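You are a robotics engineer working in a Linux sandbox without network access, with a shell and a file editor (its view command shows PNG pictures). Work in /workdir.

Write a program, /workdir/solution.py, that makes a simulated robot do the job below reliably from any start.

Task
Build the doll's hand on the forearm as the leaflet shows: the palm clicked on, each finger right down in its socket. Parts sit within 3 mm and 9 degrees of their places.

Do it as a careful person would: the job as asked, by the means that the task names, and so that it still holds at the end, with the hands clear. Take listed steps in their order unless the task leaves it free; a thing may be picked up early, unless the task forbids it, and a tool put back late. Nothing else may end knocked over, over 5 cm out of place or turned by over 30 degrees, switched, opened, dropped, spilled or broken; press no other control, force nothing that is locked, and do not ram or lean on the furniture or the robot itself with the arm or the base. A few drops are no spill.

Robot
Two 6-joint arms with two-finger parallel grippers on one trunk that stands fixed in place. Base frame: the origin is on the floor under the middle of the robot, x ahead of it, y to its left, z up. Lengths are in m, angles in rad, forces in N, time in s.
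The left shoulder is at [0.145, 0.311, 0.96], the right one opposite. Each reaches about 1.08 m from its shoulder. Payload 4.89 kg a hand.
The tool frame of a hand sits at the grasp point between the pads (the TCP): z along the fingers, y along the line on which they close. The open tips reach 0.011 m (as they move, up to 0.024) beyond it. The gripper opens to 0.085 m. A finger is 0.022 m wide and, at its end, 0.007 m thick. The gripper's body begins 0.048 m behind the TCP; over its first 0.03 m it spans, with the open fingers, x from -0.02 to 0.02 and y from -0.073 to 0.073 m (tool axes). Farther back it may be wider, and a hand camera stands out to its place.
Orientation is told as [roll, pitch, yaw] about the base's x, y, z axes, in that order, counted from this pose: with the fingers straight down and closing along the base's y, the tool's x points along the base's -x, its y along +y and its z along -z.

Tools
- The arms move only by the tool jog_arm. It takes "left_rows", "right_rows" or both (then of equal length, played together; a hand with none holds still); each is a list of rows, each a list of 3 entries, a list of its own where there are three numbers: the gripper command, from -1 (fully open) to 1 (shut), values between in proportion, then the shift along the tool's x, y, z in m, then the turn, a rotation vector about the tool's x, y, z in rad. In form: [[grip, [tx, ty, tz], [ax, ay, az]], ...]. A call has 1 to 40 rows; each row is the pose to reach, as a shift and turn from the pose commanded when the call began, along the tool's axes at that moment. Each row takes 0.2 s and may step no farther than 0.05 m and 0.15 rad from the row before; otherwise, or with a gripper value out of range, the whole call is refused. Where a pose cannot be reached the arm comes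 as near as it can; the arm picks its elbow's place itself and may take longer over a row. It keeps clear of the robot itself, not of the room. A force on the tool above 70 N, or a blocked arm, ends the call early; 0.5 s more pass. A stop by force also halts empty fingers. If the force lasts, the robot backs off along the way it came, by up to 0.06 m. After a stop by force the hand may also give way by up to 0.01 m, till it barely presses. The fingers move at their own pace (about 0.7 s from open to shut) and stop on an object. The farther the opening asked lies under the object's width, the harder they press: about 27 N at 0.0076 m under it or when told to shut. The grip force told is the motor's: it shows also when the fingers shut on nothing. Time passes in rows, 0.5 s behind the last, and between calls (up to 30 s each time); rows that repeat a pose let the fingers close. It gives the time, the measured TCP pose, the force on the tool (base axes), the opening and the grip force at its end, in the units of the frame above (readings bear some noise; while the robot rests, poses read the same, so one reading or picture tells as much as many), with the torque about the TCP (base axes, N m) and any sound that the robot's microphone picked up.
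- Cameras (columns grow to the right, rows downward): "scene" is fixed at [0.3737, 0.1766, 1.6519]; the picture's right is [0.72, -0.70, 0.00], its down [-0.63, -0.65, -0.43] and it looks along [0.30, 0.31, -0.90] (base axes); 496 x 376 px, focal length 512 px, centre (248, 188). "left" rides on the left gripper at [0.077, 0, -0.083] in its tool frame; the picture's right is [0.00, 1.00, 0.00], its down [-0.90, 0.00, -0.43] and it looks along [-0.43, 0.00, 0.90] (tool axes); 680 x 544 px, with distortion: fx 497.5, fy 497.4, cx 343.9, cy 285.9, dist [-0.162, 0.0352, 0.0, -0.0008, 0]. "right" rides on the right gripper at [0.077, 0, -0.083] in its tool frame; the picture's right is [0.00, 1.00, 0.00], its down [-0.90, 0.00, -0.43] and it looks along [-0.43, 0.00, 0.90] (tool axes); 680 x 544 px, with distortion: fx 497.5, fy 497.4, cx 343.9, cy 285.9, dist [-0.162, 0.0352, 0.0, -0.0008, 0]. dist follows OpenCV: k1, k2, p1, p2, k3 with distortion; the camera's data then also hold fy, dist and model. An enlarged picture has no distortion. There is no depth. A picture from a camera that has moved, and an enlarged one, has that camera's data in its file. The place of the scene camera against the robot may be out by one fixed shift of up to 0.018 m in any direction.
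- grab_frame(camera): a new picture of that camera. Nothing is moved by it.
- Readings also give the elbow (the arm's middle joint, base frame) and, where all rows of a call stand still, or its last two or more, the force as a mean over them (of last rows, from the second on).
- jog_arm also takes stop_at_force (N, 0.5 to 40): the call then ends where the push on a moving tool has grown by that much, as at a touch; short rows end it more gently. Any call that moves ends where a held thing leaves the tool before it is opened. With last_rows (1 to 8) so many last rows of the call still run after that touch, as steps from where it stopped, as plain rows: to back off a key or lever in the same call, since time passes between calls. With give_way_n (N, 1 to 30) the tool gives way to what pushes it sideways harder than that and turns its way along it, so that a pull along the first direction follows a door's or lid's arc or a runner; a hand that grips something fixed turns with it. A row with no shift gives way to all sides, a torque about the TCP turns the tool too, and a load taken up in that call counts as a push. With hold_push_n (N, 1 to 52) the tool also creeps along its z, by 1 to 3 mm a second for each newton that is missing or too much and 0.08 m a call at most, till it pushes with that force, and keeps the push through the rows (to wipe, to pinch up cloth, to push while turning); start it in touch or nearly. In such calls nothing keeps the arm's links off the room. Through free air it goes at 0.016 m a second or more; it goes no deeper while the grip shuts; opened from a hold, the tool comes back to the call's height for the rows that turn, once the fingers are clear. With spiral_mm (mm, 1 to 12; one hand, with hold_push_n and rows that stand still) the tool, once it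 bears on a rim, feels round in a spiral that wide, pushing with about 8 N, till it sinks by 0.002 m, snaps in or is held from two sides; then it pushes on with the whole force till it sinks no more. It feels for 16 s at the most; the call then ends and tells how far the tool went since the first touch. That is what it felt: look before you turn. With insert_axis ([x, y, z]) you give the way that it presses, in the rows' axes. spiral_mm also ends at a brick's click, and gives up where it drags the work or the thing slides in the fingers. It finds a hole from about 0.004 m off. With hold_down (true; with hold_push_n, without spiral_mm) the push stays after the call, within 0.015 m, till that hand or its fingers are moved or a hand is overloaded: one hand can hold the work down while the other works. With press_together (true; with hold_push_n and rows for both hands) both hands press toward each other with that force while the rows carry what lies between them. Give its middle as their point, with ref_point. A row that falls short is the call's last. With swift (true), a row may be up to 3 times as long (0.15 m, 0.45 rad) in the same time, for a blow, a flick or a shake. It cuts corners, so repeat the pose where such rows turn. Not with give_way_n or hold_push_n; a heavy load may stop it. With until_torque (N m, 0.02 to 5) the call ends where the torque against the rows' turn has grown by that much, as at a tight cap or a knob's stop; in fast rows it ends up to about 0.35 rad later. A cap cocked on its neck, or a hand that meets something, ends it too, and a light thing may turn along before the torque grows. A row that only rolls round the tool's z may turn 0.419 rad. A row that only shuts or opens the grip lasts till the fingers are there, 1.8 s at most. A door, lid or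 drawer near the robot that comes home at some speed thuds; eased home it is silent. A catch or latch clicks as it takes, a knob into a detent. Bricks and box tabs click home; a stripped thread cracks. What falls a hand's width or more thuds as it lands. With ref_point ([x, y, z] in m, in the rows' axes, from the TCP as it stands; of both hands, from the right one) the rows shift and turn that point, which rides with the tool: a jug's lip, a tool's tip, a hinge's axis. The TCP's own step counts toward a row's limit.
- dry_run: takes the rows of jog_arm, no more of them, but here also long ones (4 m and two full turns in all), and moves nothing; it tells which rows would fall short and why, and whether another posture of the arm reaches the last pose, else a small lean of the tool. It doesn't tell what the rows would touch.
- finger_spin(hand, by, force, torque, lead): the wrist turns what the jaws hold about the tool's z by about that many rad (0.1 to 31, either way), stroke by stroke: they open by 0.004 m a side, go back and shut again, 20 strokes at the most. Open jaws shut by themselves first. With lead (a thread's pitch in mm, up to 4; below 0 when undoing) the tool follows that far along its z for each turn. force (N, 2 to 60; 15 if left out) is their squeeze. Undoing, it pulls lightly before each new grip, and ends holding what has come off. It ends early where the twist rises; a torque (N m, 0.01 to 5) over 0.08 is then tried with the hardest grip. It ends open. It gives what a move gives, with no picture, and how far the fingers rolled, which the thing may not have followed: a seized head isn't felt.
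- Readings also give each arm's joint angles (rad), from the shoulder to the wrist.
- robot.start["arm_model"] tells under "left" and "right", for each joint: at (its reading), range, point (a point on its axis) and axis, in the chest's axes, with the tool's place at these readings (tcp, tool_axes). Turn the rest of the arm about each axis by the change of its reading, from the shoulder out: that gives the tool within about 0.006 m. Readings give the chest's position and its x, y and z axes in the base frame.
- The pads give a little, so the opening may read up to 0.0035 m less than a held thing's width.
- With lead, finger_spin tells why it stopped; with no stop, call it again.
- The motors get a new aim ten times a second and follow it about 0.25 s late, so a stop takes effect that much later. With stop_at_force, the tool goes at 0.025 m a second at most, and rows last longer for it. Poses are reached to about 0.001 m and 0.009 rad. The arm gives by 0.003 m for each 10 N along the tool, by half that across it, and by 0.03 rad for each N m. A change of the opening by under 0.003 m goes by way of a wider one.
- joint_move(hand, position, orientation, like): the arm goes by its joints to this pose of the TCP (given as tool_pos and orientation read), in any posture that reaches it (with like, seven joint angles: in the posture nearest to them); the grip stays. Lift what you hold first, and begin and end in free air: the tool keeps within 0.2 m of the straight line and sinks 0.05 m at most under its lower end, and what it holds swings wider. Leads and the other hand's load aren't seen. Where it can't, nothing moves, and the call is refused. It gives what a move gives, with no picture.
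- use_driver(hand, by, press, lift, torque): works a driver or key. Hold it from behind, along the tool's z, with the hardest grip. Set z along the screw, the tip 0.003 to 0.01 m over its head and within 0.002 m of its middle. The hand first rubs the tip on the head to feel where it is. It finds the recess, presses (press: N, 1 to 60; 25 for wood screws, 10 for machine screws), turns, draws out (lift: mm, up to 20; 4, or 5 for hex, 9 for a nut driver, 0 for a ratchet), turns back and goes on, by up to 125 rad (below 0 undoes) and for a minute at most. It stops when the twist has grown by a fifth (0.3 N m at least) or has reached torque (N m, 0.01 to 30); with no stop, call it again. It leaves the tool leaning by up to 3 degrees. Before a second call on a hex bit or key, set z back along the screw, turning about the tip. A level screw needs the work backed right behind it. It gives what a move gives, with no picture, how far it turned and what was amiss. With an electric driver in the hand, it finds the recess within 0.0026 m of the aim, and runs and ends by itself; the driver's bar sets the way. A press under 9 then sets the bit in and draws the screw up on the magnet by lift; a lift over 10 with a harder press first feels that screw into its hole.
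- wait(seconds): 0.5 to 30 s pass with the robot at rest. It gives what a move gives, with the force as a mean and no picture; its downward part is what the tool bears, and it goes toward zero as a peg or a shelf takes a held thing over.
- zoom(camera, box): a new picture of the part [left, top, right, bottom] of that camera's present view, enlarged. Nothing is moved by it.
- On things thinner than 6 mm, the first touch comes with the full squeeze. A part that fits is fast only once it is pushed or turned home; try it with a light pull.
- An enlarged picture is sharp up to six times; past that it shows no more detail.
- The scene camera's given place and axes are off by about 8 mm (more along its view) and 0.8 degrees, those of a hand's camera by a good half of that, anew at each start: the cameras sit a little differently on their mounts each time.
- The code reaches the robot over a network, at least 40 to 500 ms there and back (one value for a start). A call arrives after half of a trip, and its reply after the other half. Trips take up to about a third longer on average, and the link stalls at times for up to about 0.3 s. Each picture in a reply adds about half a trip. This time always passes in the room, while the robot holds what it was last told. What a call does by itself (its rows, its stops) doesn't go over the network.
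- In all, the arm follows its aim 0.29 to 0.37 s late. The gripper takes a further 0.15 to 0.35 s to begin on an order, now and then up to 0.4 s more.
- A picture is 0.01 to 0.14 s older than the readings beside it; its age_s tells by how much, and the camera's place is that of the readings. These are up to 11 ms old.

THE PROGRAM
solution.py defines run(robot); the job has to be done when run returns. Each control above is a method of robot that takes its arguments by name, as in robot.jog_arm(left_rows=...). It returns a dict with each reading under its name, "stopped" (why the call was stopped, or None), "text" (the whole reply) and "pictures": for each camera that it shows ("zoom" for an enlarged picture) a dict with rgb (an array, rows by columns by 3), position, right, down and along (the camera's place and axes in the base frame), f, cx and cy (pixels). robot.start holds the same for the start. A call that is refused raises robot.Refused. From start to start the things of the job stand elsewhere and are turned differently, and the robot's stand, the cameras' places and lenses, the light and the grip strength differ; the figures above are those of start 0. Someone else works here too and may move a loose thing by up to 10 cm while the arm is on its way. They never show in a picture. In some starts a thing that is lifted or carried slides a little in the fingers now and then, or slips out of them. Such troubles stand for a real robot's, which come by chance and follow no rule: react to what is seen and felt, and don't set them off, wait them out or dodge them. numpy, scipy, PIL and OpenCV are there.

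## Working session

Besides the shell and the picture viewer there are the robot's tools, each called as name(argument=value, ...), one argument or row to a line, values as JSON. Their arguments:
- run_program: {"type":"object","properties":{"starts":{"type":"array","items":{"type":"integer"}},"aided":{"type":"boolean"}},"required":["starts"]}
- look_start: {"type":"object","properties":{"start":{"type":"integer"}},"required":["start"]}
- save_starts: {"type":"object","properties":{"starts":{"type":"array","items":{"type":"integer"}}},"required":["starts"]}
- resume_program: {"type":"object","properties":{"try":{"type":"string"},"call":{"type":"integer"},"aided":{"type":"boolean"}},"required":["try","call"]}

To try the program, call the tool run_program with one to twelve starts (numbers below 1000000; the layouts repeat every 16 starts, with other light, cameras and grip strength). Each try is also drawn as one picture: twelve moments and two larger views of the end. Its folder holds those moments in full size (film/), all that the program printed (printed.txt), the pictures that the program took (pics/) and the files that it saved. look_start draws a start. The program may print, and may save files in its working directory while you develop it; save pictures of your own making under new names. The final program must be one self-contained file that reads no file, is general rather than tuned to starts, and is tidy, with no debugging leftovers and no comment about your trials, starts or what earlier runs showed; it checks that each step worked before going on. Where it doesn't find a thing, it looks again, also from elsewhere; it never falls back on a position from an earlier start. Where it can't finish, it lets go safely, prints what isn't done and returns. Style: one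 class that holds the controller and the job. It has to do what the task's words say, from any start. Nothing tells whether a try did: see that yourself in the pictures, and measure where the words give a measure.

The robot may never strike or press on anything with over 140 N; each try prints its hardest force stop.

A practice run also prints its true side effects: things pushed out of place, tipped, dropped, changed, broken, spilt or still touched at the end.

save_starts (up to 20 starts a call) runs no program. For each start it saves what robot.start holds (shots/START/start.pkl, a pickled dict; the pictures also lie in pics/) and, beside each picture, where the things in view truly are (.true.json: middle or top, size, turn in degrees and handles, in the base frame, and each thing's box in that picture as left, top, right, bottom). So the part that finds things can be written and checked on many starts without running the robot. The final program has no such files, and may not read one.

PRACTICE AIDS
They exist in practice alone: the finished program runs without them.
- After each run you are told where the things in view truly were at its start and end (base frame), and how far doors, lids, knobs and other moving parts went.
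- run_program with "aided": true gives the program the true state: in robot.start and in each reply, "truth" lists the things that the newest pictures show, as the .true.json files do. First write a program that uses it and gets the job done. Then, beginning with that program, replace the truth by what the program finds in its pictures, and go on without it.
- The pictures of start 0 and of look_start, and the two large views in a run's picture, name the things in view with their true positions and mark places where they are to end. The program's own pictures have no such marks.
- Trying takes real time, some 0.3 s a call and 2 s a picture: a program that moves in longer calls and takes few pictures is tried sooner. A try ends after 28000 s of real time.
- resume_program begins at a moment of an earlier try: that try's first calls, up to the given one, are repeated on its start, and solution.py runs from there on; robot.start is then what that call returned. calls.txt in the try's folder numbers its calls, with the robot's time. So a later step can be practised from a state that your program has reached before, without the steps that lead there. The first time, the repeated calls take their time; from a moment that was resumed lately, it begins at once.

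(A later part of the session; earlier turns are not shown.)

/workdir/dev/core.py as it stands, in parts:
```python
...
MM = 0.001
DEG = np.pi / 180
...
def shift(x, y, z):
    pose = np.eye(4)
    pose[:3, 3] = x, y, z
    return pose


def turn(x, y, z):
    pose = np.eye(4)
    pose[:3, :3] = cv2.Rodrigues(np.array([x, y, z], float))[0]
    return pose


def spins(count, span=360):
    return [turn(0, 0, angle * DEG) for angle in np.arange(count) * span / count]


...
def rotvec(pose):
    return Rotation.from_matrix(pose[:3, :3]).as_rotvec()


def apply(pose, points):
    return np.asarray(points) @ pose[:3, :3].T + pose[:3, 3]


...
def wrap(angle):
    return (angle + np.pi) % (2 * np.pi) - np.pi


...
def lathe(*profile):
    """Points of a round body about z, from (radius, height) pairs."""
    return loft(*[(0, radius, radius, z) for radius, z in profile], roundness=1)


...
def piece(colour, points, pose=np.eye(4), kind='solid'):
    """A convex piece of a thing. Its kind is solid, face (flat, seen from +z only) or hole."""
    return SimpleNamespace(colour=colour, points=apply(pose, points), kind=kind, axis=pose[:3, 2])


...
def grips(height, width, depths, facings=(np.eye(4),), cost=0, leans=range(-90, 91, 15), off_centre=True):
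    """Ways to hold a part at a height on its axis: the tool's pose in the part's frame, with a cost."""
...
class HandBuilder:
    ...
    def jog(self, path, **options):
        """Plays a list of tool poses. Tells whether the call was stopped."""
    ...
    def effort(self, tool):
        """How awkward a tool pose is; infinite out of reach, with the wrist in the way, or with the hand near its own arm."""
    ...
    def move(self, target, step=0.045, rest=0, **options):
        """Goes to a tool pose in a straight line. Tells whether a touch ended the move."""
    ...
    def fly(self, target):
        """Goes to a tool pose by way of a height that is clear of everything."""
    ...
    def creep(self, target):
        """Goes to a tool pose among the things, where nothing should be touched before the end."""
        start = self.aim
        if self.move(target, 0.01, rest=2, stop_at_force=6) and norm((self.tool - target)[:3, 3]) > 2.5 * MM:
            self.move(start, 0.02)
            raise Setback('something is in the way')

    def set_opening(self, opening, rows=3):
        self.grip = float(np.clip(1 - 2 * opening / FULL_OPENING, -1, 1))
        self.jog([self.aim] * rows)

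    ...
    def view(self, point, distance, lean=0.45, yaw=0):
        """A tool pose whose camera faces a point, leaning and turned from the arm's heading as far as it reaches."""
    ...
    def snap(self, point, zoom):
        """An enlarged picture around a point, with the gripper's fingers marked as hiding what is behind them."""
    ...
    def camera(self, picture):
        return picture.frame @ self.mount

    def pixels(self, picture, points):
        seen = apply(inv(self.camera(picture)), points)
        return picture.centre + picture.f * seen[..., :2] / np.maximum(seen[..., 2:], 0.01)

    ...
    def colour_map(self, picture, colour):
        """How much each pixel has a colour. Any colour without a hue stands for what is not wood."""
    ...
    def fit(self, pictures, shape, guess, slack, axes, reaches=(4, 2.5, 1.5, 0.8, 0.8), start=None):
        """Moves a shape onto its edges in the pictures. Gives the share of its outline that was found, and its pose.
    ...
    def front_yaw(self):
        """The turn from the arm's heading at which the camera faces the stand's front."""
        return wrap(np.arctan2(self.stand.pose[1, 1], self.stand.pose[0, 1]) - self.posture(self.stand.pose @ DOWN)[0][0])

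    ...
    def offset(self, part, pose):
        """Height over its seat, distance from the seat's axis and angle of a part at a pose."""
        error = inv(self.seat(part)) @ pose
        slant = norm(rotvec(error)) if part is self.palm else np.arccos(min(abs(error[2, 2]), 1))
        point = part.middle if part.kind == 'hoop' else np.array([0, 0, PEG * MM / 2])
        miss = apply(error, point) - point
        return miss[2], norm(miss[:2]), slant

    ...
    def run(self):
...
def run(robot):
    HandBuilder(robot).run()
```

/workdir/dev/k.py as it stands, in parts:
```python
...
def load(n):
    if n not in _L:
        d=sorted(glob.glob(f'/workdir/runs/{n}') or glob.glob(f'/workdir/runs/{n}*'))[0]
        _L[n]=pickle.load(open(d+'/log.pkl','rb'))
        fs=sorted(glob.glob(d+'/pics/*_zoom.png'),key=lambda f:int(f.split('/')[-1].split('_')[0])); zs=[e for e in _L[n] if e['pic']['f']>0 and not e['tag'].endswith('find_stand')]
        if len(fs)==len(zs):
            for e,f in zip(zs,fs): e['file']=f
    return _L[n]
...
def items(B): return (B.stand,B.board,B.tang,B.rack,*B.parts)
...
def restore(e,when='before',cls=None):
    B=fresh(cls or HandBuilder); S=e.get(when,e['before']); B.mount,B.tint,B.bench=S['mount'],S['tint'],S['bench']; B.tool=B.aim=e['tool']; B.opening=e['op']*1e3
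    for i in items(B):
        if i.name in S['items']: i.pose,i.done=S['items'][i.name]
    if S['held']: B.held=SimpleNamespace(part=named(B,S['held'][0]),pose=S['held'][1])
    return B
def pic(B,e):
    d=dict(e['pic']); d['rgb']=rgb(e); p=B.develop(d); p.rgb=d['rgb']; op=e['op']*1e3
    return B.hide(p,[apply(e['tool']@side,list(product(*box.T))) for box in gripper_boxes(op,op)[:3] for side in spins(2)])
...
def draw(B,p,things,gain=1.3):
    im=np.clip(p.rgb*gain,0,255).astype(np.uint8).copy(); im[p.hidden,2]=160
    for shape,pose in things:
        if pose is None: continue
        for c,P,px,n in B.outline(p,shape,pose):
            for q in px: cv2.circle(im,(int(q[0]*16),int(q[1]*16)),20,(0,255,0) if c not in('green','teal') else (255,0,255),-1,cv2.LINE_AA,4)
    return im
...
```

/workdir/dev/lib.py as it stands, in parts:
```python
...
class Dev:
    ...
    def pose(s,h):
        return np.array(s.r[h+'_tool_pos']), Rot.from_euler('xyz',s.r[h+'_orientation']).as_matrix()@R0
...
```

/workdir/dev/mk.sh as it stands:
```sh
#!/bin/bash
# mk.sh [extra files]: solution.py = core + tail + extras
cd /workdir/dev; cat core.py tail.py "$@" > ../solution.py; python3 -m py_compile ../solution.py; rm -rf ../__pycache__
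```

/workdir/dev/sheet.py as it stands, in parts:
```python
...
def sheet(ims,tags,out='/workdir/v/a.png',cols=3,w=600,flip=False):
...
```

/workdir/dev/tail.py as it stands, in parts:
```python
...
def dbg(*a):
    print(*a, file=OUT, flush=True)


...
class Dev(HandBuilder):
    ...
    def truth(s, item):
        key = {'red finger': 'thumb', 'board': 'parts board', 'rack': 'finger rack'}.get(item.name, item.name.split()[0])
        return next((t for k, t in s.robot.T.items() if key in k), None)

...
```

View /workdir/v/a.png

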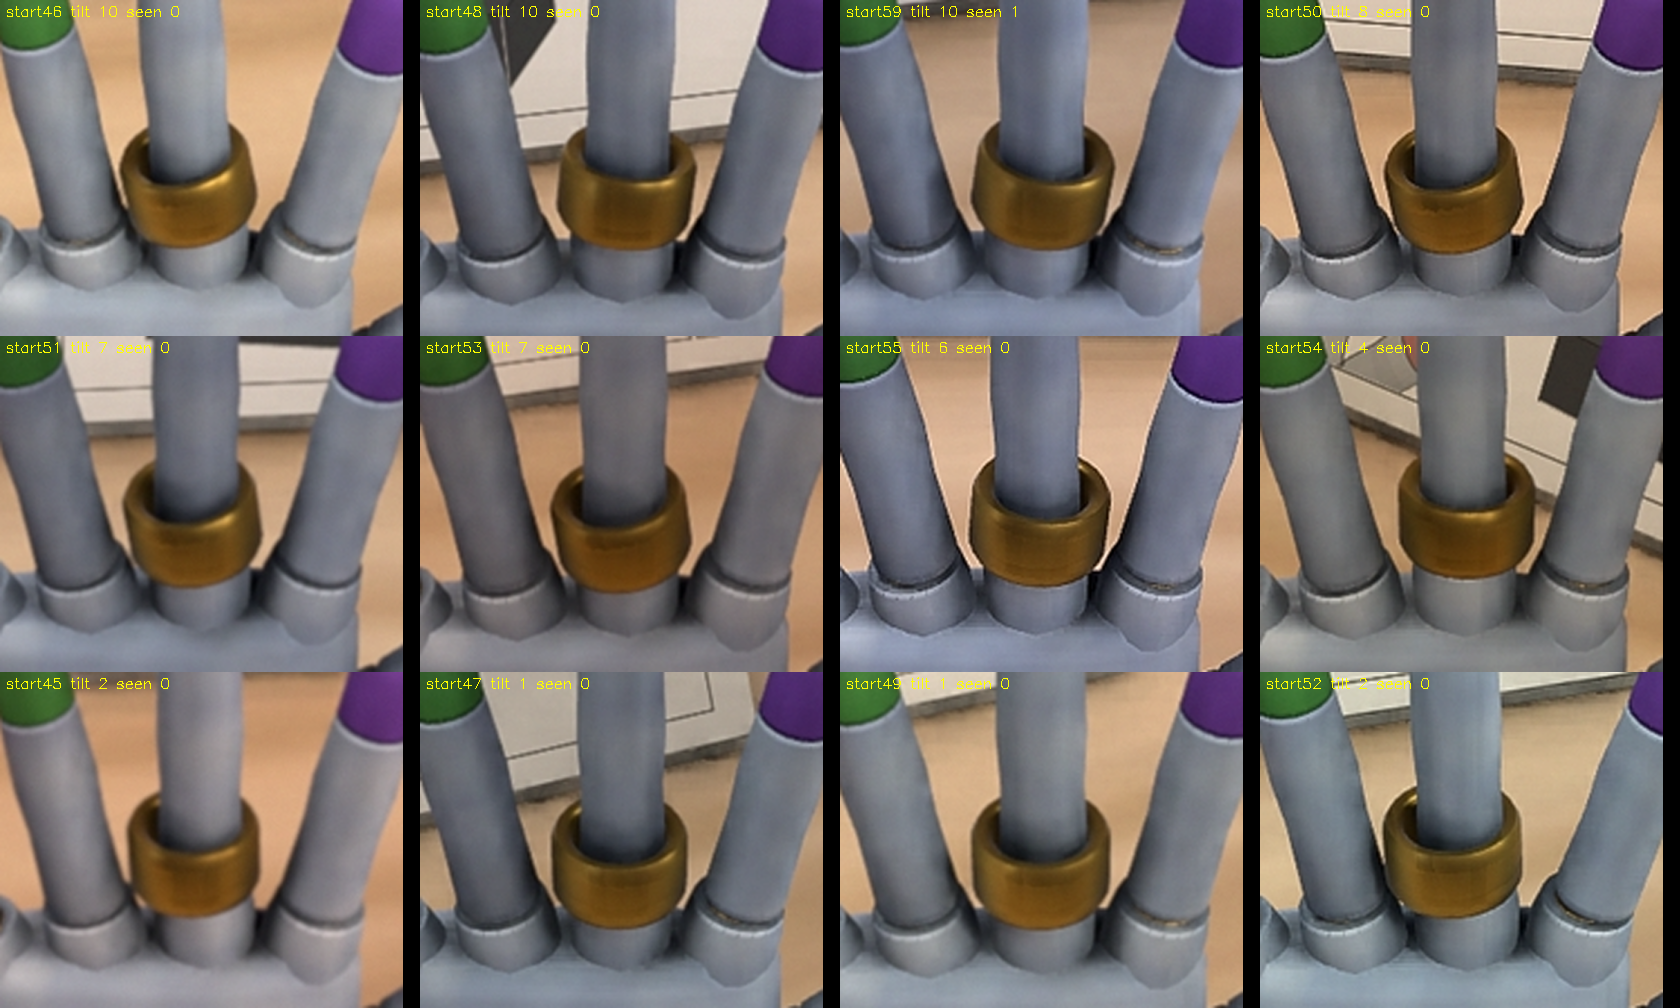

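```bash
cd /workdir/dev; python3 - <<'E'
from k import *
L=load('028_start46'); print(L[-1]['T']['gold ring']); print(L[-1]['T']['yellow-tipped finger'])
E
grep -h -A12 '===== ring' ../runs/028_start*/dbg.txt | grep 'plan' | cut -c1-200
cat > x_ring.py <<'E'


MAXCALLS = 1200


def MAIN(B):
    B.run()
    ring = B.ring
    rng = np.random.default_rng(int(B.robot.start['pictures']['left']['f'] * 100))
    grip = ring.grips[0]
    grip = min((g for g in ring.grips if abs(g.pose[2, 2]) > 0.999), key=lambda g: g.cost)
    for k in range(24):
        seat = B.seat(ring)
        goal = min((seat @ s for s in spins(4)[1::2]), key=lambda p: B.effort(p @ grip.pose))
        tool = goal @ grip.pose
        B.set_opening(grip.opening, 1)
        B.fly(tool @ shift(0, 0, -0.045))
        B.creep(tool)
        B.set_opening(0, 4)
        op = B.opening
        variant = k % 3
        dy = rng.choice([-0.8, -0.4, 0, 0, 0.4, 0.8])
        target = shift(*seat[:3, 1] * dy * MM) @ tool
        B.move(target @ shift(0, 0, -3 * MM), rest=3)
        if variant == 0:
            B.jog([B.aim] * 10, hold_push_n=4, give_way_n=1)
        else:
            B.move(target @ shift(0, 0, -(0.5, 2.5)[variant - 1] * MM), rest=3)
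        at = (inv(seat) @ B.tool @ inv(grip.pose))[:3, 3] * 1e3
        B.set_opening(grip.opening)
        B.move(B.aim @ shift(0, 0, -0.05))
        centre = apply(seat, ring.middle)
        yaw = B.front_yaw()
        yaw = yaw if abs(yaw) < 1.8 else wrap(yaw + np.pi)
        for side in (-0.6, 0.6):
            B.fly(B.view(centre, 0.2, 1.0, yaw + side))
            B.now = f'exp {k}'
            B.snap(centre, 5)
        t = B.truth(ring)
        dbg(f'EXP {k} v{variant} op {op:.1f} dy {dy} at', at, 'tilt', t['tilt'], 'yaw', t['yaw'], 'z', t['centre'][2], 'finger', B.truth(B.fingers[3])['tilt'])
E
./mk.sh x_ring.py
```

```text
{'name': 'gold ring', 'centre': [0.656, 0.371, 0.873], 'size': [0.014, 0.014, 0.008], 'yaw': -161.0, 'tilt': 10, 'foot_top_z': [0.868, 0.879], 'at': 514.6}
{'name': 'yellow-tipped finger', 'centre': [0.656, 0.372, 0.885], 'size': [0.008, 0.008, 0.055], 'yaw': -68.0, 'tilt': 4, 'foot_top_z': [0.857, 0.913], 'at': 514.6}
  plan [0.9s] lie None awk False leeway 0.002 run 0.04 cost 3.0 opening 23.6 in part [ 0.   0.  25.4] z [0.0, 0.0, -1.0] take [-9.   0.  -0.  78.5] put [ 7.7 -0.2  0.5 66.2]
  plan [0.6s] lie None awk False leeway 0.002 run 0.04 cost 3.0 opening 23.6 in part [ 0.   0.  25.4] z [0.0, 0.0, -1.0] take [ 6.3  0.  -0.   5.8] put [ 7.8 -0.2  0.4 61.5]
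  plan [0.6s] lie None awk False leeway 0.002 run 0.04 cost 3.0 opening 23.6 in part [ 0.   0.  25.4] z [0.0, 0.0, -1.0] take [-8.9  0.  -0.  -1.8] put [-6.3 -0.5  0.1 11.2]
  plan [0.6s] lie None awk False leeway 0.002 run 0.04 cost 3.0 opening 23.6 in part [ 0.   0.  25.4] z [0.0, 0.0, -1.0] take [-8.2  0.  -0.  -6.8] put [ 8.4 -0.3  0.4 58.8]
  plan [0.6s] lie None awk False leeway 0.002 run 0.04 cost 3.0 opening 23.6 in part [ 0.   0.  25.4] z [0.0, 0.0, -1.0] take [-13.7   0.   -0.   -3.7] put [ 4.3 -0.3  0.4 52.3]
  plan [0.7s] lie None awk False leeway 0.002 run 0.04 cost 3.0 opening 23.6 in part [ 0.   0.  25.4] z [0.0, 0.0, -1.0] take [-3.7  0.  -0.   2.6] put [ 7.5 -0.1  0.5 73.4]
  plan [0.7s] lie None awk False leeway 0.002 run 0.04 cost 3.0 opening 23.6 in part [ 0.   0.  25.4] z [0.0, 0.0, -1.0] take [-4.1  0.  -0.  -2.9] put [13.  -0.2  0.5 67.1]
  plan [0.6s] lie None awk False leeway 0.002 run 0.04 cost 3.0 opening 23.6 in part [ 0.   0.  25.4] z [0.0, 0.0, -1.0] take [-6.5  0.  -0.  -1.9] put [ 9.4 -0.3  0.4 49.2]
  plan [0.6s] lie None awk False leeway 0.002 run 0.04 cost 3.0 opening 23.6 in part [ 0.   0.  25.4] z [0.0, 0.0, -1.0] take [-6.7  0.  -0.  -3.5] put [12.1 -0.2  0.4 60.1]
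  plan [1.1s] lie None awk False leeway 0.002 run 0.04 cost 3.8 opening 23.6 in part [ 6.   0.  25.4] z [0.0, 0.0, -1.0] take [ -9.3   0.   -0.  -86.7] put [ 7.8  0.   0.5 93.9]
  plan [0.7s] lie None awk False leeway 0.002 run 0.04 cost 5.6 opening 23.6 in part [ 3.4  0.  27. ] z [-0.5, 0.0, -0.87] take [  6.4  -5.9  -1.7 -15.8] put [ 21.4  16.  -25.1  56. ]
  plan [0.9s] lie None awk False leeway 0.002 run 0.04 cost 3.8 opening 23.6 in part [-6.   0.  25.4] z [0.0, 0.0, -1.0] take [-15.4   0.   -0.   53.1] put [-6.4 -0.4  0.2 24.2]
```

run_program(
  starts=[62,64],
  aided=true,
)

```text
start 62: the program ran to its end; ended at 546 s after 231 calls; force stops 0; side effects: none; picture: runs/029_start62/film.png
truly, at the start (base frame, m): forearm stand middle [0.657, 0.376, 0.783], turned -110.0 degrees; lace cuff middle [0.77, 0.185, 0.735], turned -126.0 degrees; purple-tipped finger middle [0.66, 0.517, 0.761], turned -104.0 degrees; pink-tipped finger middle [0.649, 0.471, 0.758], turned -104.0 degrees; red-tipped thumb middle [0.698, 0.483, 0.757], turned -104.0 degrees; yellow-tipped finger middle [0.748, 0.496, 0.764], turned -104.0 degrees; green-tipped finger middle [0.736, 0.449, 0.762], turned -104.0 degrees; gold ring middle [0.573, 0.344, 0.734], turned 142.0 degrees; doll palm middle [0.677, 0.185, 0.754], turned -61.0 degrees; small parts board middle [0.643, 0.252, 0.74], turned -99.0 degrees
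truly, at the end (base frame, m): forearm stand middle [0.657, 0.376, 0.783], turned -110.0 degrees; lace cuff middle [0.658, 0.376, 0.809], turned -114.0 degrees; purple-tipped finger middle [0.65, 0.356, 0.878], turned -77.0 degrees; pink-tipped finger middle [0.665, 0.397, 0.872], turned -60.0 degrees; red-tipped thumb middle [0.645, 0.345, 0.852], turned -67.0 degrees; yellow-tipped finger middle [0.655, 0.37, 0.885], turned -72.0 degrees; green-tipped finger middle [0.66, 0.384, 0.88], turned -54.0 degrees; gold ring middle [0.655, 0.37, 0.873], turned -149.0 degrees; doll palm middle [0.656, 0.372, 0.846], turned -110.0 degrees; finger rack middle [0.698, 0.483, 0.74], turned -104.0 degrees; small parts board middle [0.643, 0.252, 0.74], turned -99.0 degrees; hand leaflet middle [0.997, 0.354, 0.863], turned -97.0 degrees; closed laptop middle [0.762, 0.746, 0.738], turned -9.0 degrees
The hand is built.
"solution.py", line 1483, in MAIN
    B.creep(tool)
    ~~~~~~~^^^^^^
  File "solution.py", line 364, in creep
    raise Setback('something is in the way')
<run_path>.Setback: something is in the way

calls 231 pictures 59 t 546 cpu 32

start 64: the program ran to its end; ended at 510 s after 238 calls; force stops 0; side effects: none; picture: runs/029_start64/film.png
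truly, at the start (base frame, m): forearm stand middle [0.681, 0.385, 0.783], turned -113.0 degrees; lace cuff middle [0.563, 0.218, 0.74], turned -9.0 degrees; purple-tipped finger middle [0.638, 0.519, 0.761], turned -98.0 degrees; pink-tipped finger middle [0.631, 0.471, 0.758], turned -98.0 degrees; red-tipped thumb middle [0.679, 0.489, 0.757], turned -98.0 degrees; yellow-tipped finger middle [0.727, 0.506, 0.764], turned -98.0 degrees; green-tipped finger middle [0.721, 0.459, 0.762], turned -98.0 degrees; gold ring middle [0.79, 0.182, 0.734], turned 141.0 degrees; doll palm middle [0.6, 0.284, 0.762], turned -69.0 degrees; finger rack middle [0.679, 0.489, 0.74], turned -98.0 degrees; small parts board middle [0.643, 0.253, 0.74], turned -99.0 degrees
truly, at the end (base frame, m): forearm stand middle [0.681, 0.385, 0.783], turned -113.0 degrees; lace cuff middle [0.681, 0.385, 0.809], turned -44.0 degrees; purple-tipped finger middle [0.672, 0.365, 0.878], turned -11.0 degrees; pink-tipped finger middle [0.69, 0.406, 0.871], turned -65.0 degrees; red-tipped thumb middle [0.668, 0.354, 0.852], turned -57.0 degrees; yellow-tipped finger middle [0.68, 0.379, 0.885], turned -64.0 degrees; green-tipped finger middle [0.685, 0.394, 0.88], turned -66.0 degrees; gold ring middle [0.679, 0.379, 0.873], turned -148.0 degrees; doll palm middle [0.679, 0.381, 0.846], turned -113.0 degrees; finger rack middle [0.679, 0.491, 0.74], turned -99.0 degrees; small parts board middle [0.643, 0.253, 0.74], turned -99.0 degrees; hand leaflet middle [0.973, 0.376, 0.863], turned -102.0 degrees; closed laptop middle [0.762, 0.747, 0.738], turned -9.0 degrees
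The hand is built.
"solution.py", line 1483, in MAIN
    B.creep(tool)
    ~~~~~~~^^^^^^
  File "solution.py", line 364, in creep
    raise Setback('something is in the way')
<run_path>.Setback: something is in the way

calls 238 pictures 62 t 510 cpu 34
```

```bash
cd /workdir/dev; sed -i 's/spins(4)\[1::2\]/spins(2)/' x_ring.py; ./mk.sh x_ring.py
```

```text
(no output)
```

run_program(
  starts=[62,64],
  aided=true,
)

```text
start 62: the program ran to its end; ended at 1426 s after 591 calls; force stops 0; side effects: none; picture: runs/030_start62/film.png
truly, at the start (base frame, m): forearm stand middle [0.657, 0.376, 0.783], turned -110.0 degrees; lace cuff middle [0.77, 0.185, 0.735], turned -126.0 degrees; purple-tipped finger middle [0.66, 0.517, 0.761], turned -104.0 degrees; pink-tipped finger middle [0.649, 0.471, 0.758], turned -104.0 degrees; red-tipped thumb middle [0.698, 0.483, 0.757], turned -104.0 degrees; yellow-tipped finger middle [0.748, 0.496, 0.764], turned -104.0 degrees; green-tipped finger middle [0.736, 0.449, 0.762], turned -104.0 degrees; gold ring middle [0.573, 0.344, 0.734], turned 142.0 degrees; doll palm middle [0.677, 0.185, 0.754], turned -61.0 degrees; small parts board middle [0.643, 0.252, 0.74], turned -99.0 degrees
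truly, at the end (base frame, m): forearm stand middle [0.657, 0.377, 0.783], turned -110.0 degrees; lace cuff middle [0.658, 0.377, 0.809], turned -114.0 degrees; purple-tipped finger middle [0.65, 0.357, 0.878], turned -89.0 degrees; pink-tipped finger middle [0.666, 0.398, 0.872], turned -107.0 degrees; red-tipped thumb middle [0.646, 0.345, 0.852], turned -89.0 degrees; yellow-tipped finger middle [0.655, 0.371, 0.885], turned -98.0 degrees; green-tipped finger middle [0.66, 0.384, 0.88], turned -6.0 degrees; gold ring middle [0.655, 0.371, 0.873], turned -144.0 degrees; doll palm middle [0.656, 0.373, 0.846], turned -111.0 degrees; small parts board middle [0.643, 0.252, 0.74], turned -99.0 degrees; finger rack middle [0.698, 0.483, 0.74], turned -104.0 degrees; hand leaflet middle [0.997, 0.354, 0.863], turned -97.0 degrees
The hand is built.
calls 591 pictures 107 t 1425 cpu 36

start 64: the program ran to its end; ended at 1309 s after 594 calls; force stops 0; side effects: none; picture: runs/030_start64/film.png
truly, at the start (base frame, m): forearm stand middle [0.681, 0.385, 0.783], turned -113.0 degrees; lace cuff middle [0.563, 0.218, 0.74], turned -9.0 degrees; purple-tipped finger middle [0.638, 0.519, 0.761], turned -98.0 degrees; pink-tipped finger middle [0.631, 0.471, 0.758], turned -98.0 degrees; red-tipped thumb middle [0.679, 0.489, 0.757], turned -98.0 degrees; yellow-tipped finger middle [0.727, 0.506, 0.764], turned -98.0 degrees; green-tipped finger middle [0.721, 0.459, 0.762], turned -98.0 degrees; gold ring middle [0.79, 0.182, 0.734], turned 141.0 degrees; doll palm middle [0.6, 0.284, 0.762], turned -69.0 degrees; finger rack middle [0.679, 0.489, 0.74], turned -98.0 degrees; small parts board middle [0.643, 0.253, 0.74], turned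 -99.0 degrees
truly, at the end (base frame, m): forearm stand middle [0.681, 0.385, 0.783], turned -113.0 degrees; lace cuff middle [0.68, 0.385, 0.809], turned -54.0 degrees; purple-tipped finger middle [0.672, 0.365, 0.878], turned -65.0 degrees; pink-tipped finger middle [0.689, 0.406, 0.872], turned -23.0 degrees; red-tipped thumb middle [0.668, 0.354, 0.852], turned -91.0 degrees; yellow-tipped finger middle [0.678, 0.381, 0.885], turned -1.0 degrees; green-tipped finger middle [0.684, 0.393, 0.88], turned -77.0 degrees; gold ring middle [0.678, 0.38, 0.873], turned -147.0 degrees; doll palm middle [0.679, 0.381, 0.846], turned -113.0 degrees; small parts board middle [0.643, 0.253, 0.74], turned -99.0 degrees; finger rack middle [0.68, 0.489, 0.74], turned -98.0 degrees; hand leaflet middle [0.973, 0.376, 0.863], turned -102.0 degrees
The hand is built.
calls 594 pictures 110 t 1309 cpu 37
```

```bash
cd /workdir/dev; grep -h EXP ../runs/030_start62/dbg.txt | sort -k3,3 -s; echo; grep -h EXP ../runs/030_start64/dbg.txt | sort -k3,3 -s
```

```text
EXP 0 v0 op 13.9 dy 0.4 at [0.2 0.5 1.3] tilt 3 yaw -147.0 z 0.874 finger 0
EXP 3 v0 op 13.9 dy -0.4 at [-0.3  0.5 -0.9] tilt 2 yaw -143.0 z 0.873 finger 0
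EXP 6 v0 op 13.9 dy 0.0 at [0.  0.3 1.9] tilt 5 yaw -144.0 z 0.874 finger 0
EXP 9 v0 op 14.3 dy 0.0 at [-0.3  0.3  0.6] tilt 1 yaw -144.0 z 0.873 finger 0
EXP 12 v0 op 14.0 dy 0.0 at [-1.2  0.5  0.8] tilt 6 yaw -147.0 z 0.874 finger 0
EXP 15 v0 op 14.0 dy -0.8 at [ 0.4  0.1 -0.4] tilt 8 yaw -144.0 z 0.873 finger 0
EXP 18 v0 op 14.1 dy 0.0 at [ 0.8 -0.2 -1.3] tilt 5 yaw -145.0 z 0.873 finger 0
EXP 21 v0 op 14.0 dy 0.0 at [-0.3  0.3 -0.9] tilt 3 yaw -146.0 z 0.873 finger 0
EXP 1 v1 op 14.1 dy 0.4 at [0.3 1.1 0.3] tilt 7 yaw -146.0 z 0.874 finger 5
EXP 4 v1 op 13.8 dy -0.4 at [ 0.1 -0.6  1.7] tilt 5 yaw -143.0 z 0.874 finger 3
EXP 7 v1 op 14.0 dy 0.0 at [-0.7  0.6 -0.1] tilt 3 yaw -145.0 z 0.873 finger 0
EXP 10 v1 op 14.0 dy 0.4 at [0.4 0.6 2. ] tilt 10 yaw -144.0 z 0.873 finger 2
EXP 13 v1 op 14.1 dy 0.0 at [0.4 0.2 0.6] tilt 5 yaw -146.0 z 0.873 finger 0
EXP 16 v1 op 13.9 dy 0.0 at [-0.   0.2  1.9] tilt 6 yaw -145.0 z 0.873 finger 0
EXP 19 v1 op 13.9 dy -0.4 at [ 0.7 -0.6  1.9] tilt 10 yaw -145.0 z 0.873 finger 2
EXP 22 v1 op 13.8 dy 0.8 at [-0.3  1.1  0.7] tilt 5 yaw -146.0 z 0.873 finger 0
EXP 2 v2 op 13.7 dy -0.8 at [ 0.3 -0.8  2.9] tilt 5 yaw -145.0 z 0.874 finger 0
EXP 5 v2 op 13.9 dy 0.4 at [-0.2  0.3  2. ] tilt 4 yaw -144.0 z 0.873 finger 0
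EXP 8 v2 op 14.1 dy -0.8 at [ 0.2 -0.8  3. ] tilt 5 yaw -144.0 z 0.873 finger 0
EXP 11 v2 op 14.0 dy 0.8 at [-0.5  0.9  3. ] tilt 1 yaw -147.0 z 0.873 finger 0
EXP 14 v2 op 14.0 dy 0.0 at [-0.1  0.1  2.7] tilt 8 yaw -144.0 z 0.873 finger 0
EXP 17 v2 op 13.8 dy 0.0 at [-0.3  0.1  3.2] tilt 6 yaw -145.0 z 0.873 finger 0
EXP 20 v2 op 14.1 dy -0.8 at [ 0.2 -1.   2.6] tilt 4 yaw -148.0 z 0.874 finger 0
EXP 23 v2 op 14.4 dy -0.8 at [-0.  -0.5  2.9] tilt 3 yaw -144.0 z 0.873 finger 0

EXP 0 v0 op 13.9 dy 0.4 at [ 0.9  0.7 -0.3] tilt 8 yaw -148.0 z 0.873 finger 0
EXP 3 v0 op 14.1 dy -0.4 at [-0.  -0.5  0.7] tilt 5 yaw -146.0 z 0.874 finger 2
EXP 6 v0 op 14.0 dy 0.0 at [-0.6  0.4  0.2] tilt 7 yaw -146.0 z 0.873 finger 0
EXP 9 v0 op 14.1 dy 0.0 at [-0.2  0.2  0.1] tilt 12 yaw -145.0 z 0.873 finger 5
EXP 12 v0 op 14.3 dy 0.0 at [-0.7  0.8 -0.3] tilt 6 yaw -147.0 z 0.873 finger 0
EXP 15 v0 op 13.9 dy -0.8 at [ 0.1 -0.3  1.2] tilt 10 yaw -145.0 z 0.873 finger 1
EXP 18 v0 op 14.0 dy 0.0 at [-0.2  0.9  1.8] tilt 5 yaw -147.0 z 0.874 finger 0
EXP 21 v0 op 13.9 dy 0.0 at [-0.1  0.1  0.1] tilt 4 yaw -146.0 z 0.874 finger 0
EXP 1 v1 op 14.1 dy 0.4 at [-0.1  1.2  1.2] tilt 1 yaw -146.0 z 0.873 finger 0
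EXP 4 v1 op 14.3 dy -0.4 at [ 0.7 -0.6  0.3] tilt 4 yaw -145.0 z 0.874 finger 0
EXP 7 v1 op 13.9 dy 0.0 at [-0.1  0.9  1.4] tilt 5 yaw -145.0 z 0.873 finger 0
EXP 10 v1 op 14.1 dy 0.4 at [-0.   0.3  0.5] tilt 9 yaw -145.0 z 0.873 finger 1
EXP 13 v1 op 14.4 dy 0.0 at [ 0.  -0.4  1.1] tilt 6 yaw -148.0 z 0.874 finger 1
EXP 16 v1 op 14.0 dy 0.0 at [0.3 0.5 0.5] tilt 5 yaw -146.0 z 0.873 finger 0
EXP 19 v1 op 14.2 dy -0.4 at [ 0.2 -0.8  1. ] tilt 2 yaw -146.0 z 0.873 finger 0
EXP 22 v1 op 14.1 dy 0.8 at [0.6 0.4 0. ] tilt 3 yaw -151.0 z 0.874 finger 0
EXP 2 v2 op 13.9 dy -0.8 at [ 0.1 -1.   3.4] tilt 1 yaw -146.0 z 0.873 finger 0
EXP 5 v2 op 13.8 dy 0.4 at [ 0.4 -0.2  1.8] tilt 13 yaw -144.0 z 0.873 finger 5
EXP 8 v2 op 14.0 dy -0.8 at [-0.4  0.4  2.2] tilt 12 yaw -145.0 z 0.873 finger 5
EXP 11 v2 op 13.9 dy 0.8 at [0.7 0.6 2.5] tilt 12 yaw -146.0 z 0.873 finger 4
EXP 14 v2 op 14.5 dy 0.0 at [-0.4  0.6  2.1] tilt 5 yaw -145.0 z 0.873 finger 0
EXP 17 v2 op 13.9 dy 0.0 at [ 0.3 -0.1  2.3] tilt 7 yaw -147.0 z 0.873 finger 0
EXP 20 v2 op 13.9 dy -0.8 at [-0.1 -1.4  2.9] tilt 13 yaw -145.0 z 0.873 finger 6
EXP 23 v2 op 14.3 dy -0.8 at [-1.1 -1.   3. ] tilt 12 yaw -147.0 z 0.873 finger 5
```

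```bash
cd /workdir/dev; python3 - <<'E'
from k import *
for n in ('030_start62','030_start64'):
    L=load(n); out={}
    for e in L:
        if e['part'].startswith('exp'):
            t=e['T']['gold ring']; f=e['T']['yellow-tipped finger']; out.setdefault(e['part'],[]).append((t['tilt'],t['foot_top_z'],f['tilt']))
    for k,v in out.items(): print(k,v)
E
python3 k.py 030_start64:'exp (1|5|8|9|13|20) ' 4 420 raw
```

```text
exp 0 [(3, [0.869, 0.878], 0), (3, [0.869, 0.878], 0)]
exp 1 [(7, [0.869, 0.879], 5), (7, [0.869, 0.879], 5)]
exp 2 [(5, [0.869, 0.879], 0), (5, [0.869, 0.879], 0)]
exp 3 [(2, [0.869, 0.877], 0), (2, [0.869, 0.877], 0)]
exp 4 [(5, [0.869, 0.879], 3), (5, [0.869, 0.879], 3)]
exp 5 [(4, [0.869, 0.878], 0), (4, [0.869, 0.878], 0)]
exp 6 [(5, [0.869, 0.879], 0), (5, [0.869, 0.879], 0)]
exp 7 [(3, [0.869, 0.878], 0), (3, [0.869, 0.878], 0)]
exp 8 [(5, [0.868, 0.878], 0), (5, [0.868, 0.878], 0)]
exp 9 [(1, [0.869, 0.877], 0), (1, [0.869, 0.877], 0)]
exp 10 [(10, [0.868, 0.879], 2), (10, [0.868, 0.879], 2)]
exp 11 [(1, [0.869, 0.878], 0), (1, [0.869, 0.878], 0)]
exp 12 [(6, [0.869, 0.879], 0), (6, [0.869, 0.879], 0)]
exp 13 [(5, [0.869, 0.878], 0), (5, [0.869, 0.878], 0)]
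exp 14 [(8, [0.868, 0.878], 0), (8, [0.868, 0.878], 0)]
exp 15 [(8, [0.868, 0.879], 0), (8, [0.868, 0.879], 0)]
exp 16 [(6, [0.868, 0.878], 0), (6, [0.868, 0.878], 0)]
exp 17 [(6, [0.868, 0.878], 0), (6, [0.868, 0.878], 0)]
exp 18 [(5, [0.868, 0.878], 0), (5, [0.868, 0.878], 0)]
exp 19 [(10, [0.868, 0.879], 2), (10, [0.868, 0.879], 2)]
exp 20 [(4, [0.869, 0.878], 0), (4, [0.869, 0.878], 0)]
exp 21 [(3, [0.869, 0.878], 0), (3, [0.869, 0.878], 0)]
exp 22 [(5, [0.869, 0.878], 0), (5, [0.869, 0.878], 0)]
exp 23 [(3, [0.869, 0.878], 0), (3, [0.869, 0.878], 0)]
exp 0 [(8, [0.868, 0.879], 0), (8, [0.868, 0.879], 0)]
exp 1 [(1, [0.869, 0.877], 0), (1, [0.869, 0.877], 0)]
exp 2 [(1, [0.869, 0.877], 0), (1, [0.869, 0.877], 0)]
exp 3 [(5, [0.869, 0.879], 2), (5, [0.869, 0.879], 2)]
exp 4 [(4, [0.869, 0.879], 0), (4, [0.869, 0.879], 0)]
exp 5 [(13, [0.868, 0.879], 5), (13, [0.868, 0.879], 5)]
exp 6 [(7, [0.868, 0.878], 0), (7, [0.868, 0.878], 0)]
exp 7 [(5, [0.868, 0.878], 0), (5, [0.868, 0.878], 0)]
exp 8 [(12, [0.867, 0.879], 5), (12, [0.867, 0.879], 5)]
exp 9 [(12, [0.867, 0.879], 5), (12, [0.867, 0.879], 5)]
exp 10 [(9, [0.868, 0.879], 1), (9, [0.868, 0.879], 1)]
exp 11 [(12, [0.868, 0.879], 4), (12, [0.868, 0.879], 4)]
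exp 12 [(6, [0.868, 0.878], 0), (6, [0.868, 0.878], 0)]
exp 13 [(6, [0.869, 0.879], 1), (6, [0.869, 0.879], 1)]
exp 14 [(5, [0.868, 0.878], 0), (5, [0.868, 0.878], 0)]
exp 15 [(10, [0.868, 0.879], 1), (10, [0.868, 0.879], 1)]
exp 16 [(5, [0.869, 0.878], 0), (5, [0.869, 0.878], 0)]
exp 17 [(7, [0.869, 0.878], 0), (7, [0.869, 0.878], 0)]
exp 18 [(5, [0.869, 0.879], 0), (5, [0.869, 0.879], 0)]
exp 19 [(2, [0.869, 0.878], 0), (2, [0.869, 0.878], 0)]
exp 20 [(13, [0.867, 0.879], 6), (13, [0.867, 0.879], 6)]
exp 21 [(4, [0.869, 0.879], 0), (4, [0.869, 0.879], 0)]
exp 22 [(3, [0.869, 0.878], 0), (3, [0.869, 0.878], 0)]
exp 23 [(12, [0.868, 0.879], 5), (12, [0.868, 0.879], 5)]
```

View /workdir/v/a.png

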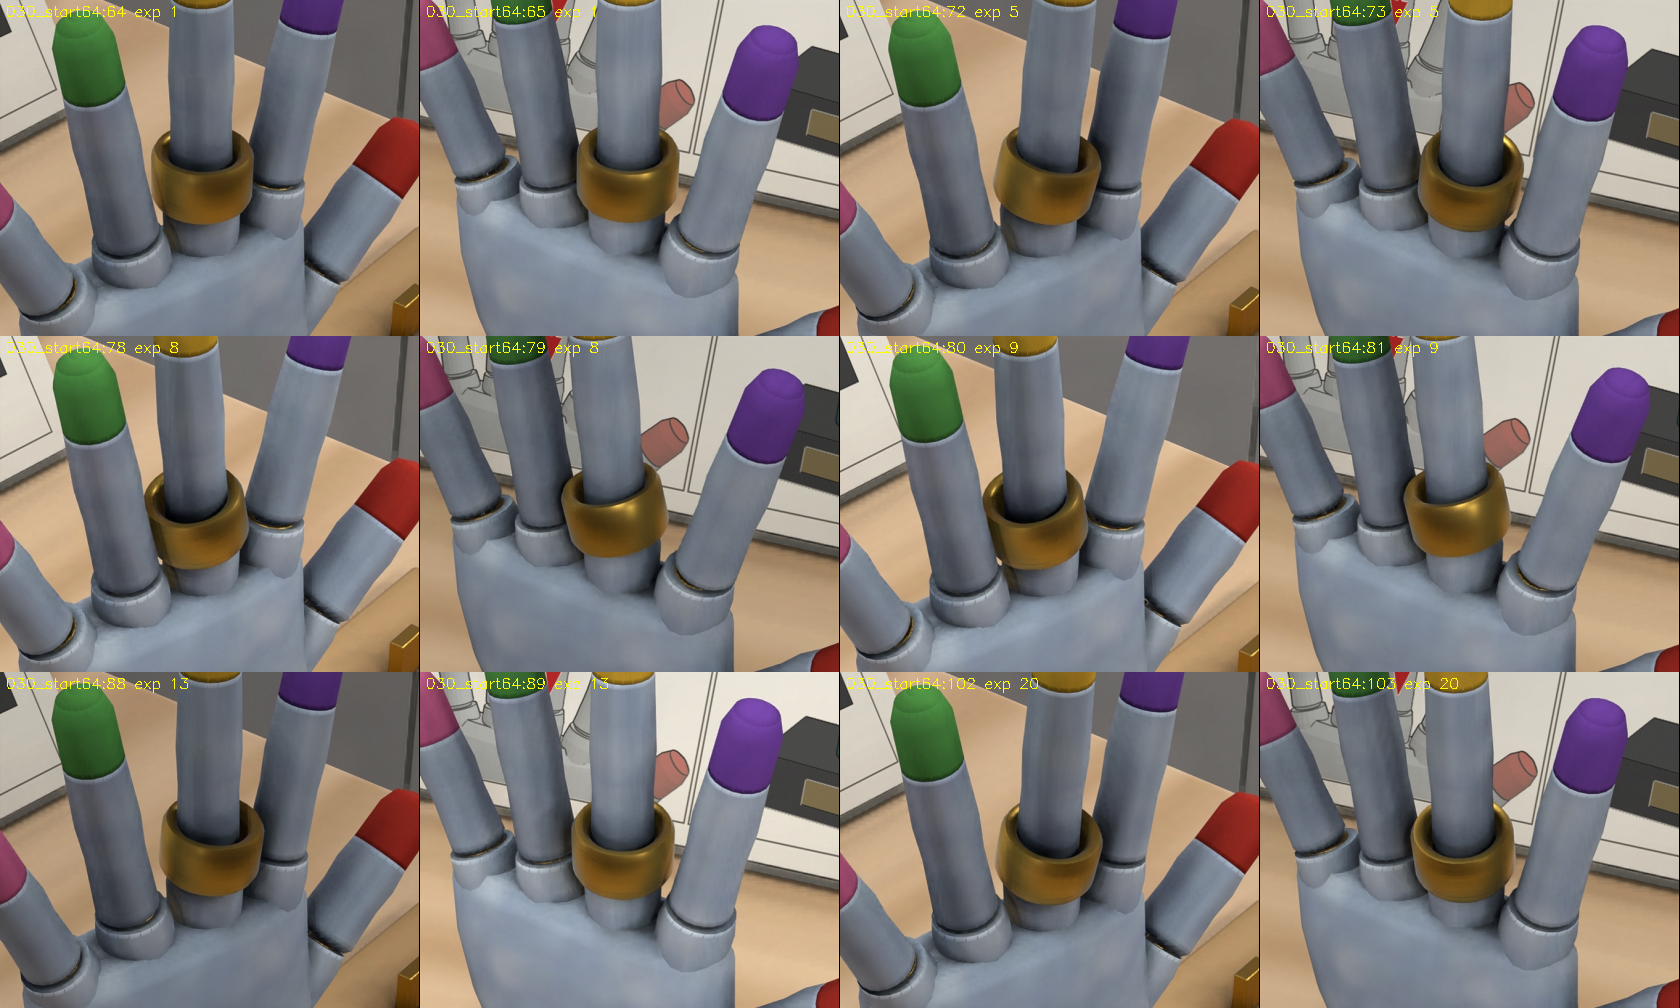

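```bash
cd /workdir/dev; cat > t8.py <<'E'
from k import *
import itertools
D=[]
for n in ('030_start62','030_start64'):
    L=[e for e in load(n) if e['part'].startswith('exp')]
    for a,b in zip(L[::2],L[1::2]):
        B=restore(a); D.append((B,[pic(restore(e),e) for e in (a,b)],a['T']['gold ring']['tilt'],n+a['part']))
def shape(ro,z0,ri,zi,round_=None):
    prof=[(ro,z0),(ro,8-z0)]+([(ro-round_,0),(ro-round_,8)] if round_ else [])
    return [piece('gold',lathe(*prof))]+([piece('gold',lathe((ri,zi)),kind='hole')] if ri else [])
def test(sh,reaches,show=False,starts=1):
    R=[];S=[]
    for B,P,t,n in D:
        seat=B.seat(B.ring); ax=seat@shift(*B.ring.middle)
        tips=[None]+[ax@s@turn(0.17,0,0)@inv(ax@s)@seat for s in spins(4)]*(starts>1)
        q,pose=max((B.fit(P,sh,seat,(2,2,2,20,20,0.1),ax,reaches,tip) for tip in tips),key=first)
        m=np.degrees(B.offset(B.ring,pose)[2]); R.append((t,m,q))
        if show and abs(t-m)>show: S+=[cv2.resize(draw(B,p,[(sh,pose)])[150:400,210:470],None,fx=2,fy=2) for p in P]; print(n,t,round(m,1),round(q,2))
    R=np.array(R); e=R[:,1]-R[:,0]
    if S: sheet(S[:12],['']*12,cols=4,w=420,flip=True)
    return f'bias {e.mean():.1f} sd {e.std():.1f} range {e.min():.1f} {e.max():.1f} q {R[:,2].mean():.2f} {R[:,2].min():.2f}'
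if __name__=='__main__':
  for name,sh in (('now',D[0][0].ring.shape),('solid',shape(6.8,.8,0,0)),('top hole',shape(6.8,.8,4.96,7.76)),('round',shape(6.8,.6,4.96,7.6,.6)),('round nohole',shape(6.8,.6,0,7.6,.6))):
    for re_ in ((3,2,1.2,.8,.8),(3,2,1.2,.8,.5,.4,.4)):
        print(name,re_,test(sh,re_))
E
python3 t8.py
```

```text
now (3, 2, 1.2, 0.8, 0.8) bias 4.6 sd 3.5 range -3.0 9.4 q 0.57 0.49
now (3, 2, 1.2, 0.8, 0.5, 0.4, 0.4) bias 4.3 sd 3.5 range -4.0 8.9 q 0.45 0.33
solid (3, 2, 1.2, 0.8, 0.8) bias 4.9 sd 4.6 range -3.1 11.9 q 0.60 0.53
solid (3, 2, 1.2, 0.8, 0.5, 0.4, 0.4) bias 5.3 sd 5.4 range -4.0 13.7 q 0.47 0.40
top hole (3, 2, 1.2, 0.8, 0.8) bias 4.3 sd 3.5 range -2.9 9.4 q 0.53 0.46
top hole (3, 2, 1.2, 0.8, 0.5, 0.4, 0.4) bias 4.0 sd 3.4 range -3.4 9.2 q 0.40 0.32
round (3, 2, 1.2, 0.8, 0.8) bias 4.8 sd 3.1 range -3.2 9.4 q 0.52 0.46
round (3, 2, 1.2, 0.8, 0.5, 0.4, 0.4) bias 4.7 sd 2.9 range -3.1 9.3 q 0.39 0.33
round nohole (3, 2, 1.2, 0.8, 0.8) bias 3.5 sd 3.5 range -2.5 12.1 q 0.59 0.51
round nohole (3, 2, 1.2, 0.8, 0.5, 0.4, 0.4) bias 3.9 sd 4.4 range -2.7 11.9 q 0.46 0.37
```

```bash
cd /workdir/dev; cat > t9.py <<'E'
from t8 import *
S=[]
sh=shape(6.8,.6,4.96,7.6,.6)
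for B,P,t,n in [d for d in D if d[2]<=1][1:4]+[d for d in D if d[2]>=12][:1]:
    seat=B.seat(B.ring); ax=seat@shift(*B.ring.middle)
    q,pose=B.fit(P,sh,seat,(2,2,2,20,20,0.1),ax,(3,2,1.2,.8,.5,.4))
    print(n,t,rotvec(inv(seat)@pose)/DEG,(inv(seat)@pose)[:3,3]*1e3)
    for p in P[:1]:
        c=B.pixels(p,ax[:3,3]).astype(int); sl=np.s_[c[1]-110:c[1]+110,c[0]-110:c[0]+110]
        S+=[cv2.resize(draw(B,p,[(sh,pose)])[sl],None,fx=2,fy=2), cv2.resize(np.dstack([B.colour_map(p,'gold')*255]*3).astype(np.uint8)[sl],None,fx=2,fy=2)]
sheet(S,['']*len(S),cols=4,w=420,flip=True)
E
python3 t9.py
```

```text
030_start62exp 11 1 [ 7.74 -3.17  0.  ] [ 0.16  1.43 -0.26]
030_start64exp 1 1 [ 6.54 -0.86 -0.  ] [-0.84  0.79 -0.95]
030_start64exp 2 1 [ 5.59 -2.7  -0.  ] [-0.65  0.62 -0.74]
030_start64exp 5 13 [13.61  9.53  0.  ] [-0.37  0.79 -0.72]
```

View /workdir/v/a.png

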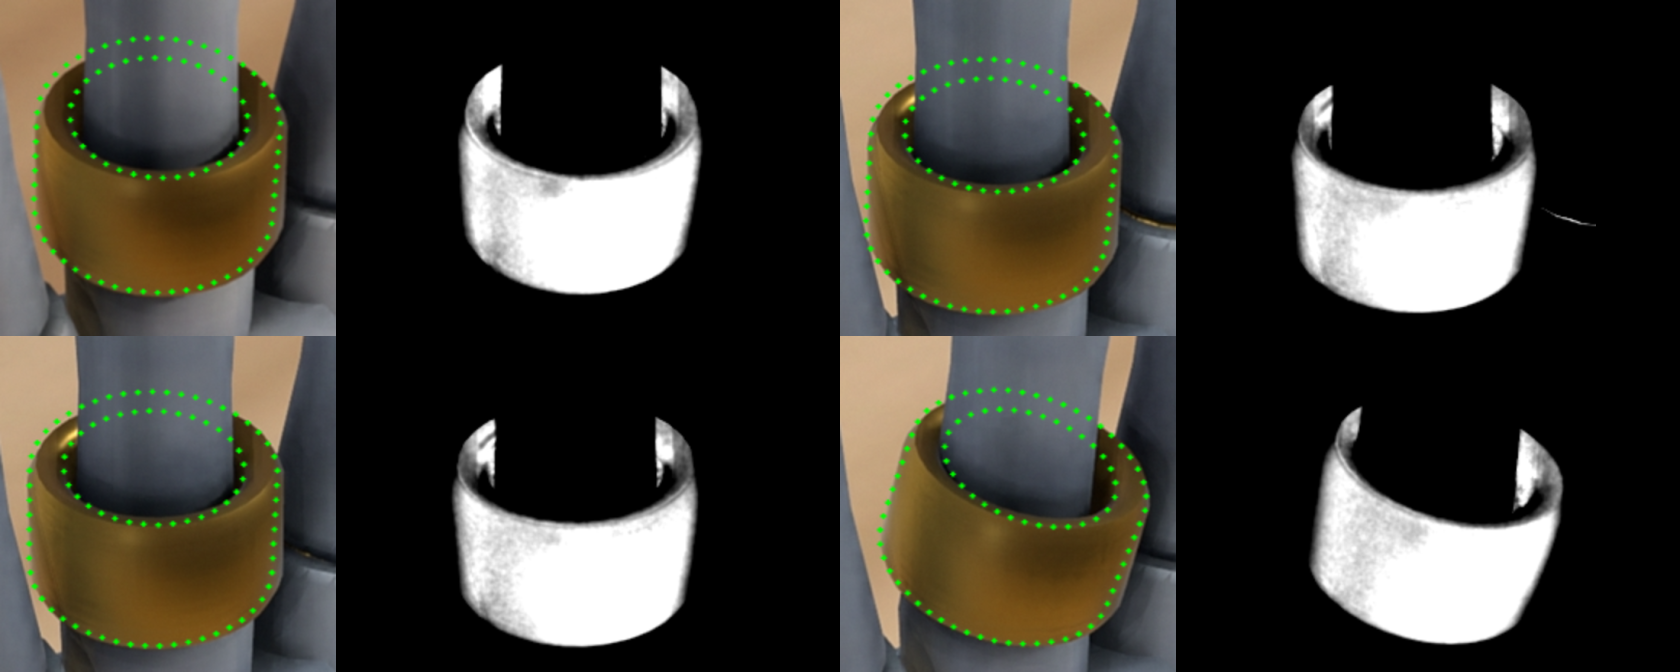

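```bash
cd /workdir/dev; cat > t9.py <<'E'
from t8 import *
def test(sh,reaches,slack=(3,3,3,20,20,0.1)):
    R=[]
    for B,P,t,n in D:
        seat=B.seat(B.ring); ax=seat@shift(*B.ring.middle); N=[]; Q=[]
        for p in P:
            q,pose=B.fit([p],sh,seat,slack,ax,reaches); Q.append(q)
            N.append(np.cross((B.camera(p)-pose)[:3,3],pose[:3,2]))
        a=np.cross(*N); R.append((t,np.degrees(np.arccos(abs(a[2])/norm(a))),min(Q)))
    R=np.array(R); e=R[:,1]-R[:,0]
    return f'bias {e.mean():.1f} sd {e.std():.1f} range {e.min():.1f} {e.max():.1f} q {R[:,2].mean():.2f} {R[:,2].min():.2f}'
for name,sh in (('now',D[0][0].ring.shape),('top hole',shape(6.8,.8,4.96,7.76)),('round',shape(6.8,.6,4.96,7.6,.6)),('slim',shape(6.65,.5,5.3,7.7))):
    for re_ in ((3,2,1.2,.8,.8),(3,2,1.2,.8,.8,.6,.6,.6)):
        print(name,re_,test(sh,re_), '|', test(sh,re_,(8,8,8,20,20,.1)))
E
python3 t9.py
```

```text
now (3, 2, 1.2, 0.8, 0.8) bias -0.3 sd 1.1 range -3.7 1.4 q 0.59 0.49 | bias -0.9 sd 1.6 range -5.9 2.6 q 0.60 0.51
now (3, 2, 1.2, 0.8, 0.8, 0.6, 0.6, 0.6) bias -0.6 sd 1.4 range -5.5 2.0 q 0.55 0.45 | bias -1.1 sd 1.8 range -7.3 2.3 q 0.55 0.46
top hole (3, 2, 1.2, 0.8, 0.8) bias -1.2 sd 1.5 range -4.7 2.3 q 0.55 0.48 | bias -1.5 sd 1.7 range -5.1 2.8 q 0.56 0.50
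top hole (3, 2, 1.2, 0.8, 0.8, 0.6, 0.6, 0.6) bias -1.0 sd 1.5 range -5.7 2.3 q 0.50 0.44 | bias -1.3 sd 1.8 range -5.9 3.0 q 0.50 0.44
round (3, 2, 1.2, 0.8, 0.8) bias -0.4 sd 1.6 range -4.7 4.2 q 0.56 0.48 | bias -0.7 sd 1.5 range -4.4 3.7 q 0.58 0.50
round (3, 2, 1.2, 0.8, 0.8, 0.6, 0.6, 0.6) bias -0.1 sd 1.6 range -3.9 5.2 q 0.51 0.44 | bias -0.4 sd 1.6 range -3.7 4.7 q 0.53 0.45
slim (3, 2, 1.2, 0.8, 0.8) bias 0.5 sd 0.9 range -1.8 3.0 q 0.60 0.54 | bias 0.4 sd 1.0 range -2.3 3.0 q 0.61 0.55
slim (3, 2, 1.2, 0.8, 0.8, 0.6, 0.6, 0.6) bias 0.5 sd 1.0 range -1.9 3.0 q 0.56 0.49 | bias 0.4 sd 1.0 range -2.3 3.0 q 0.57 0.50
```

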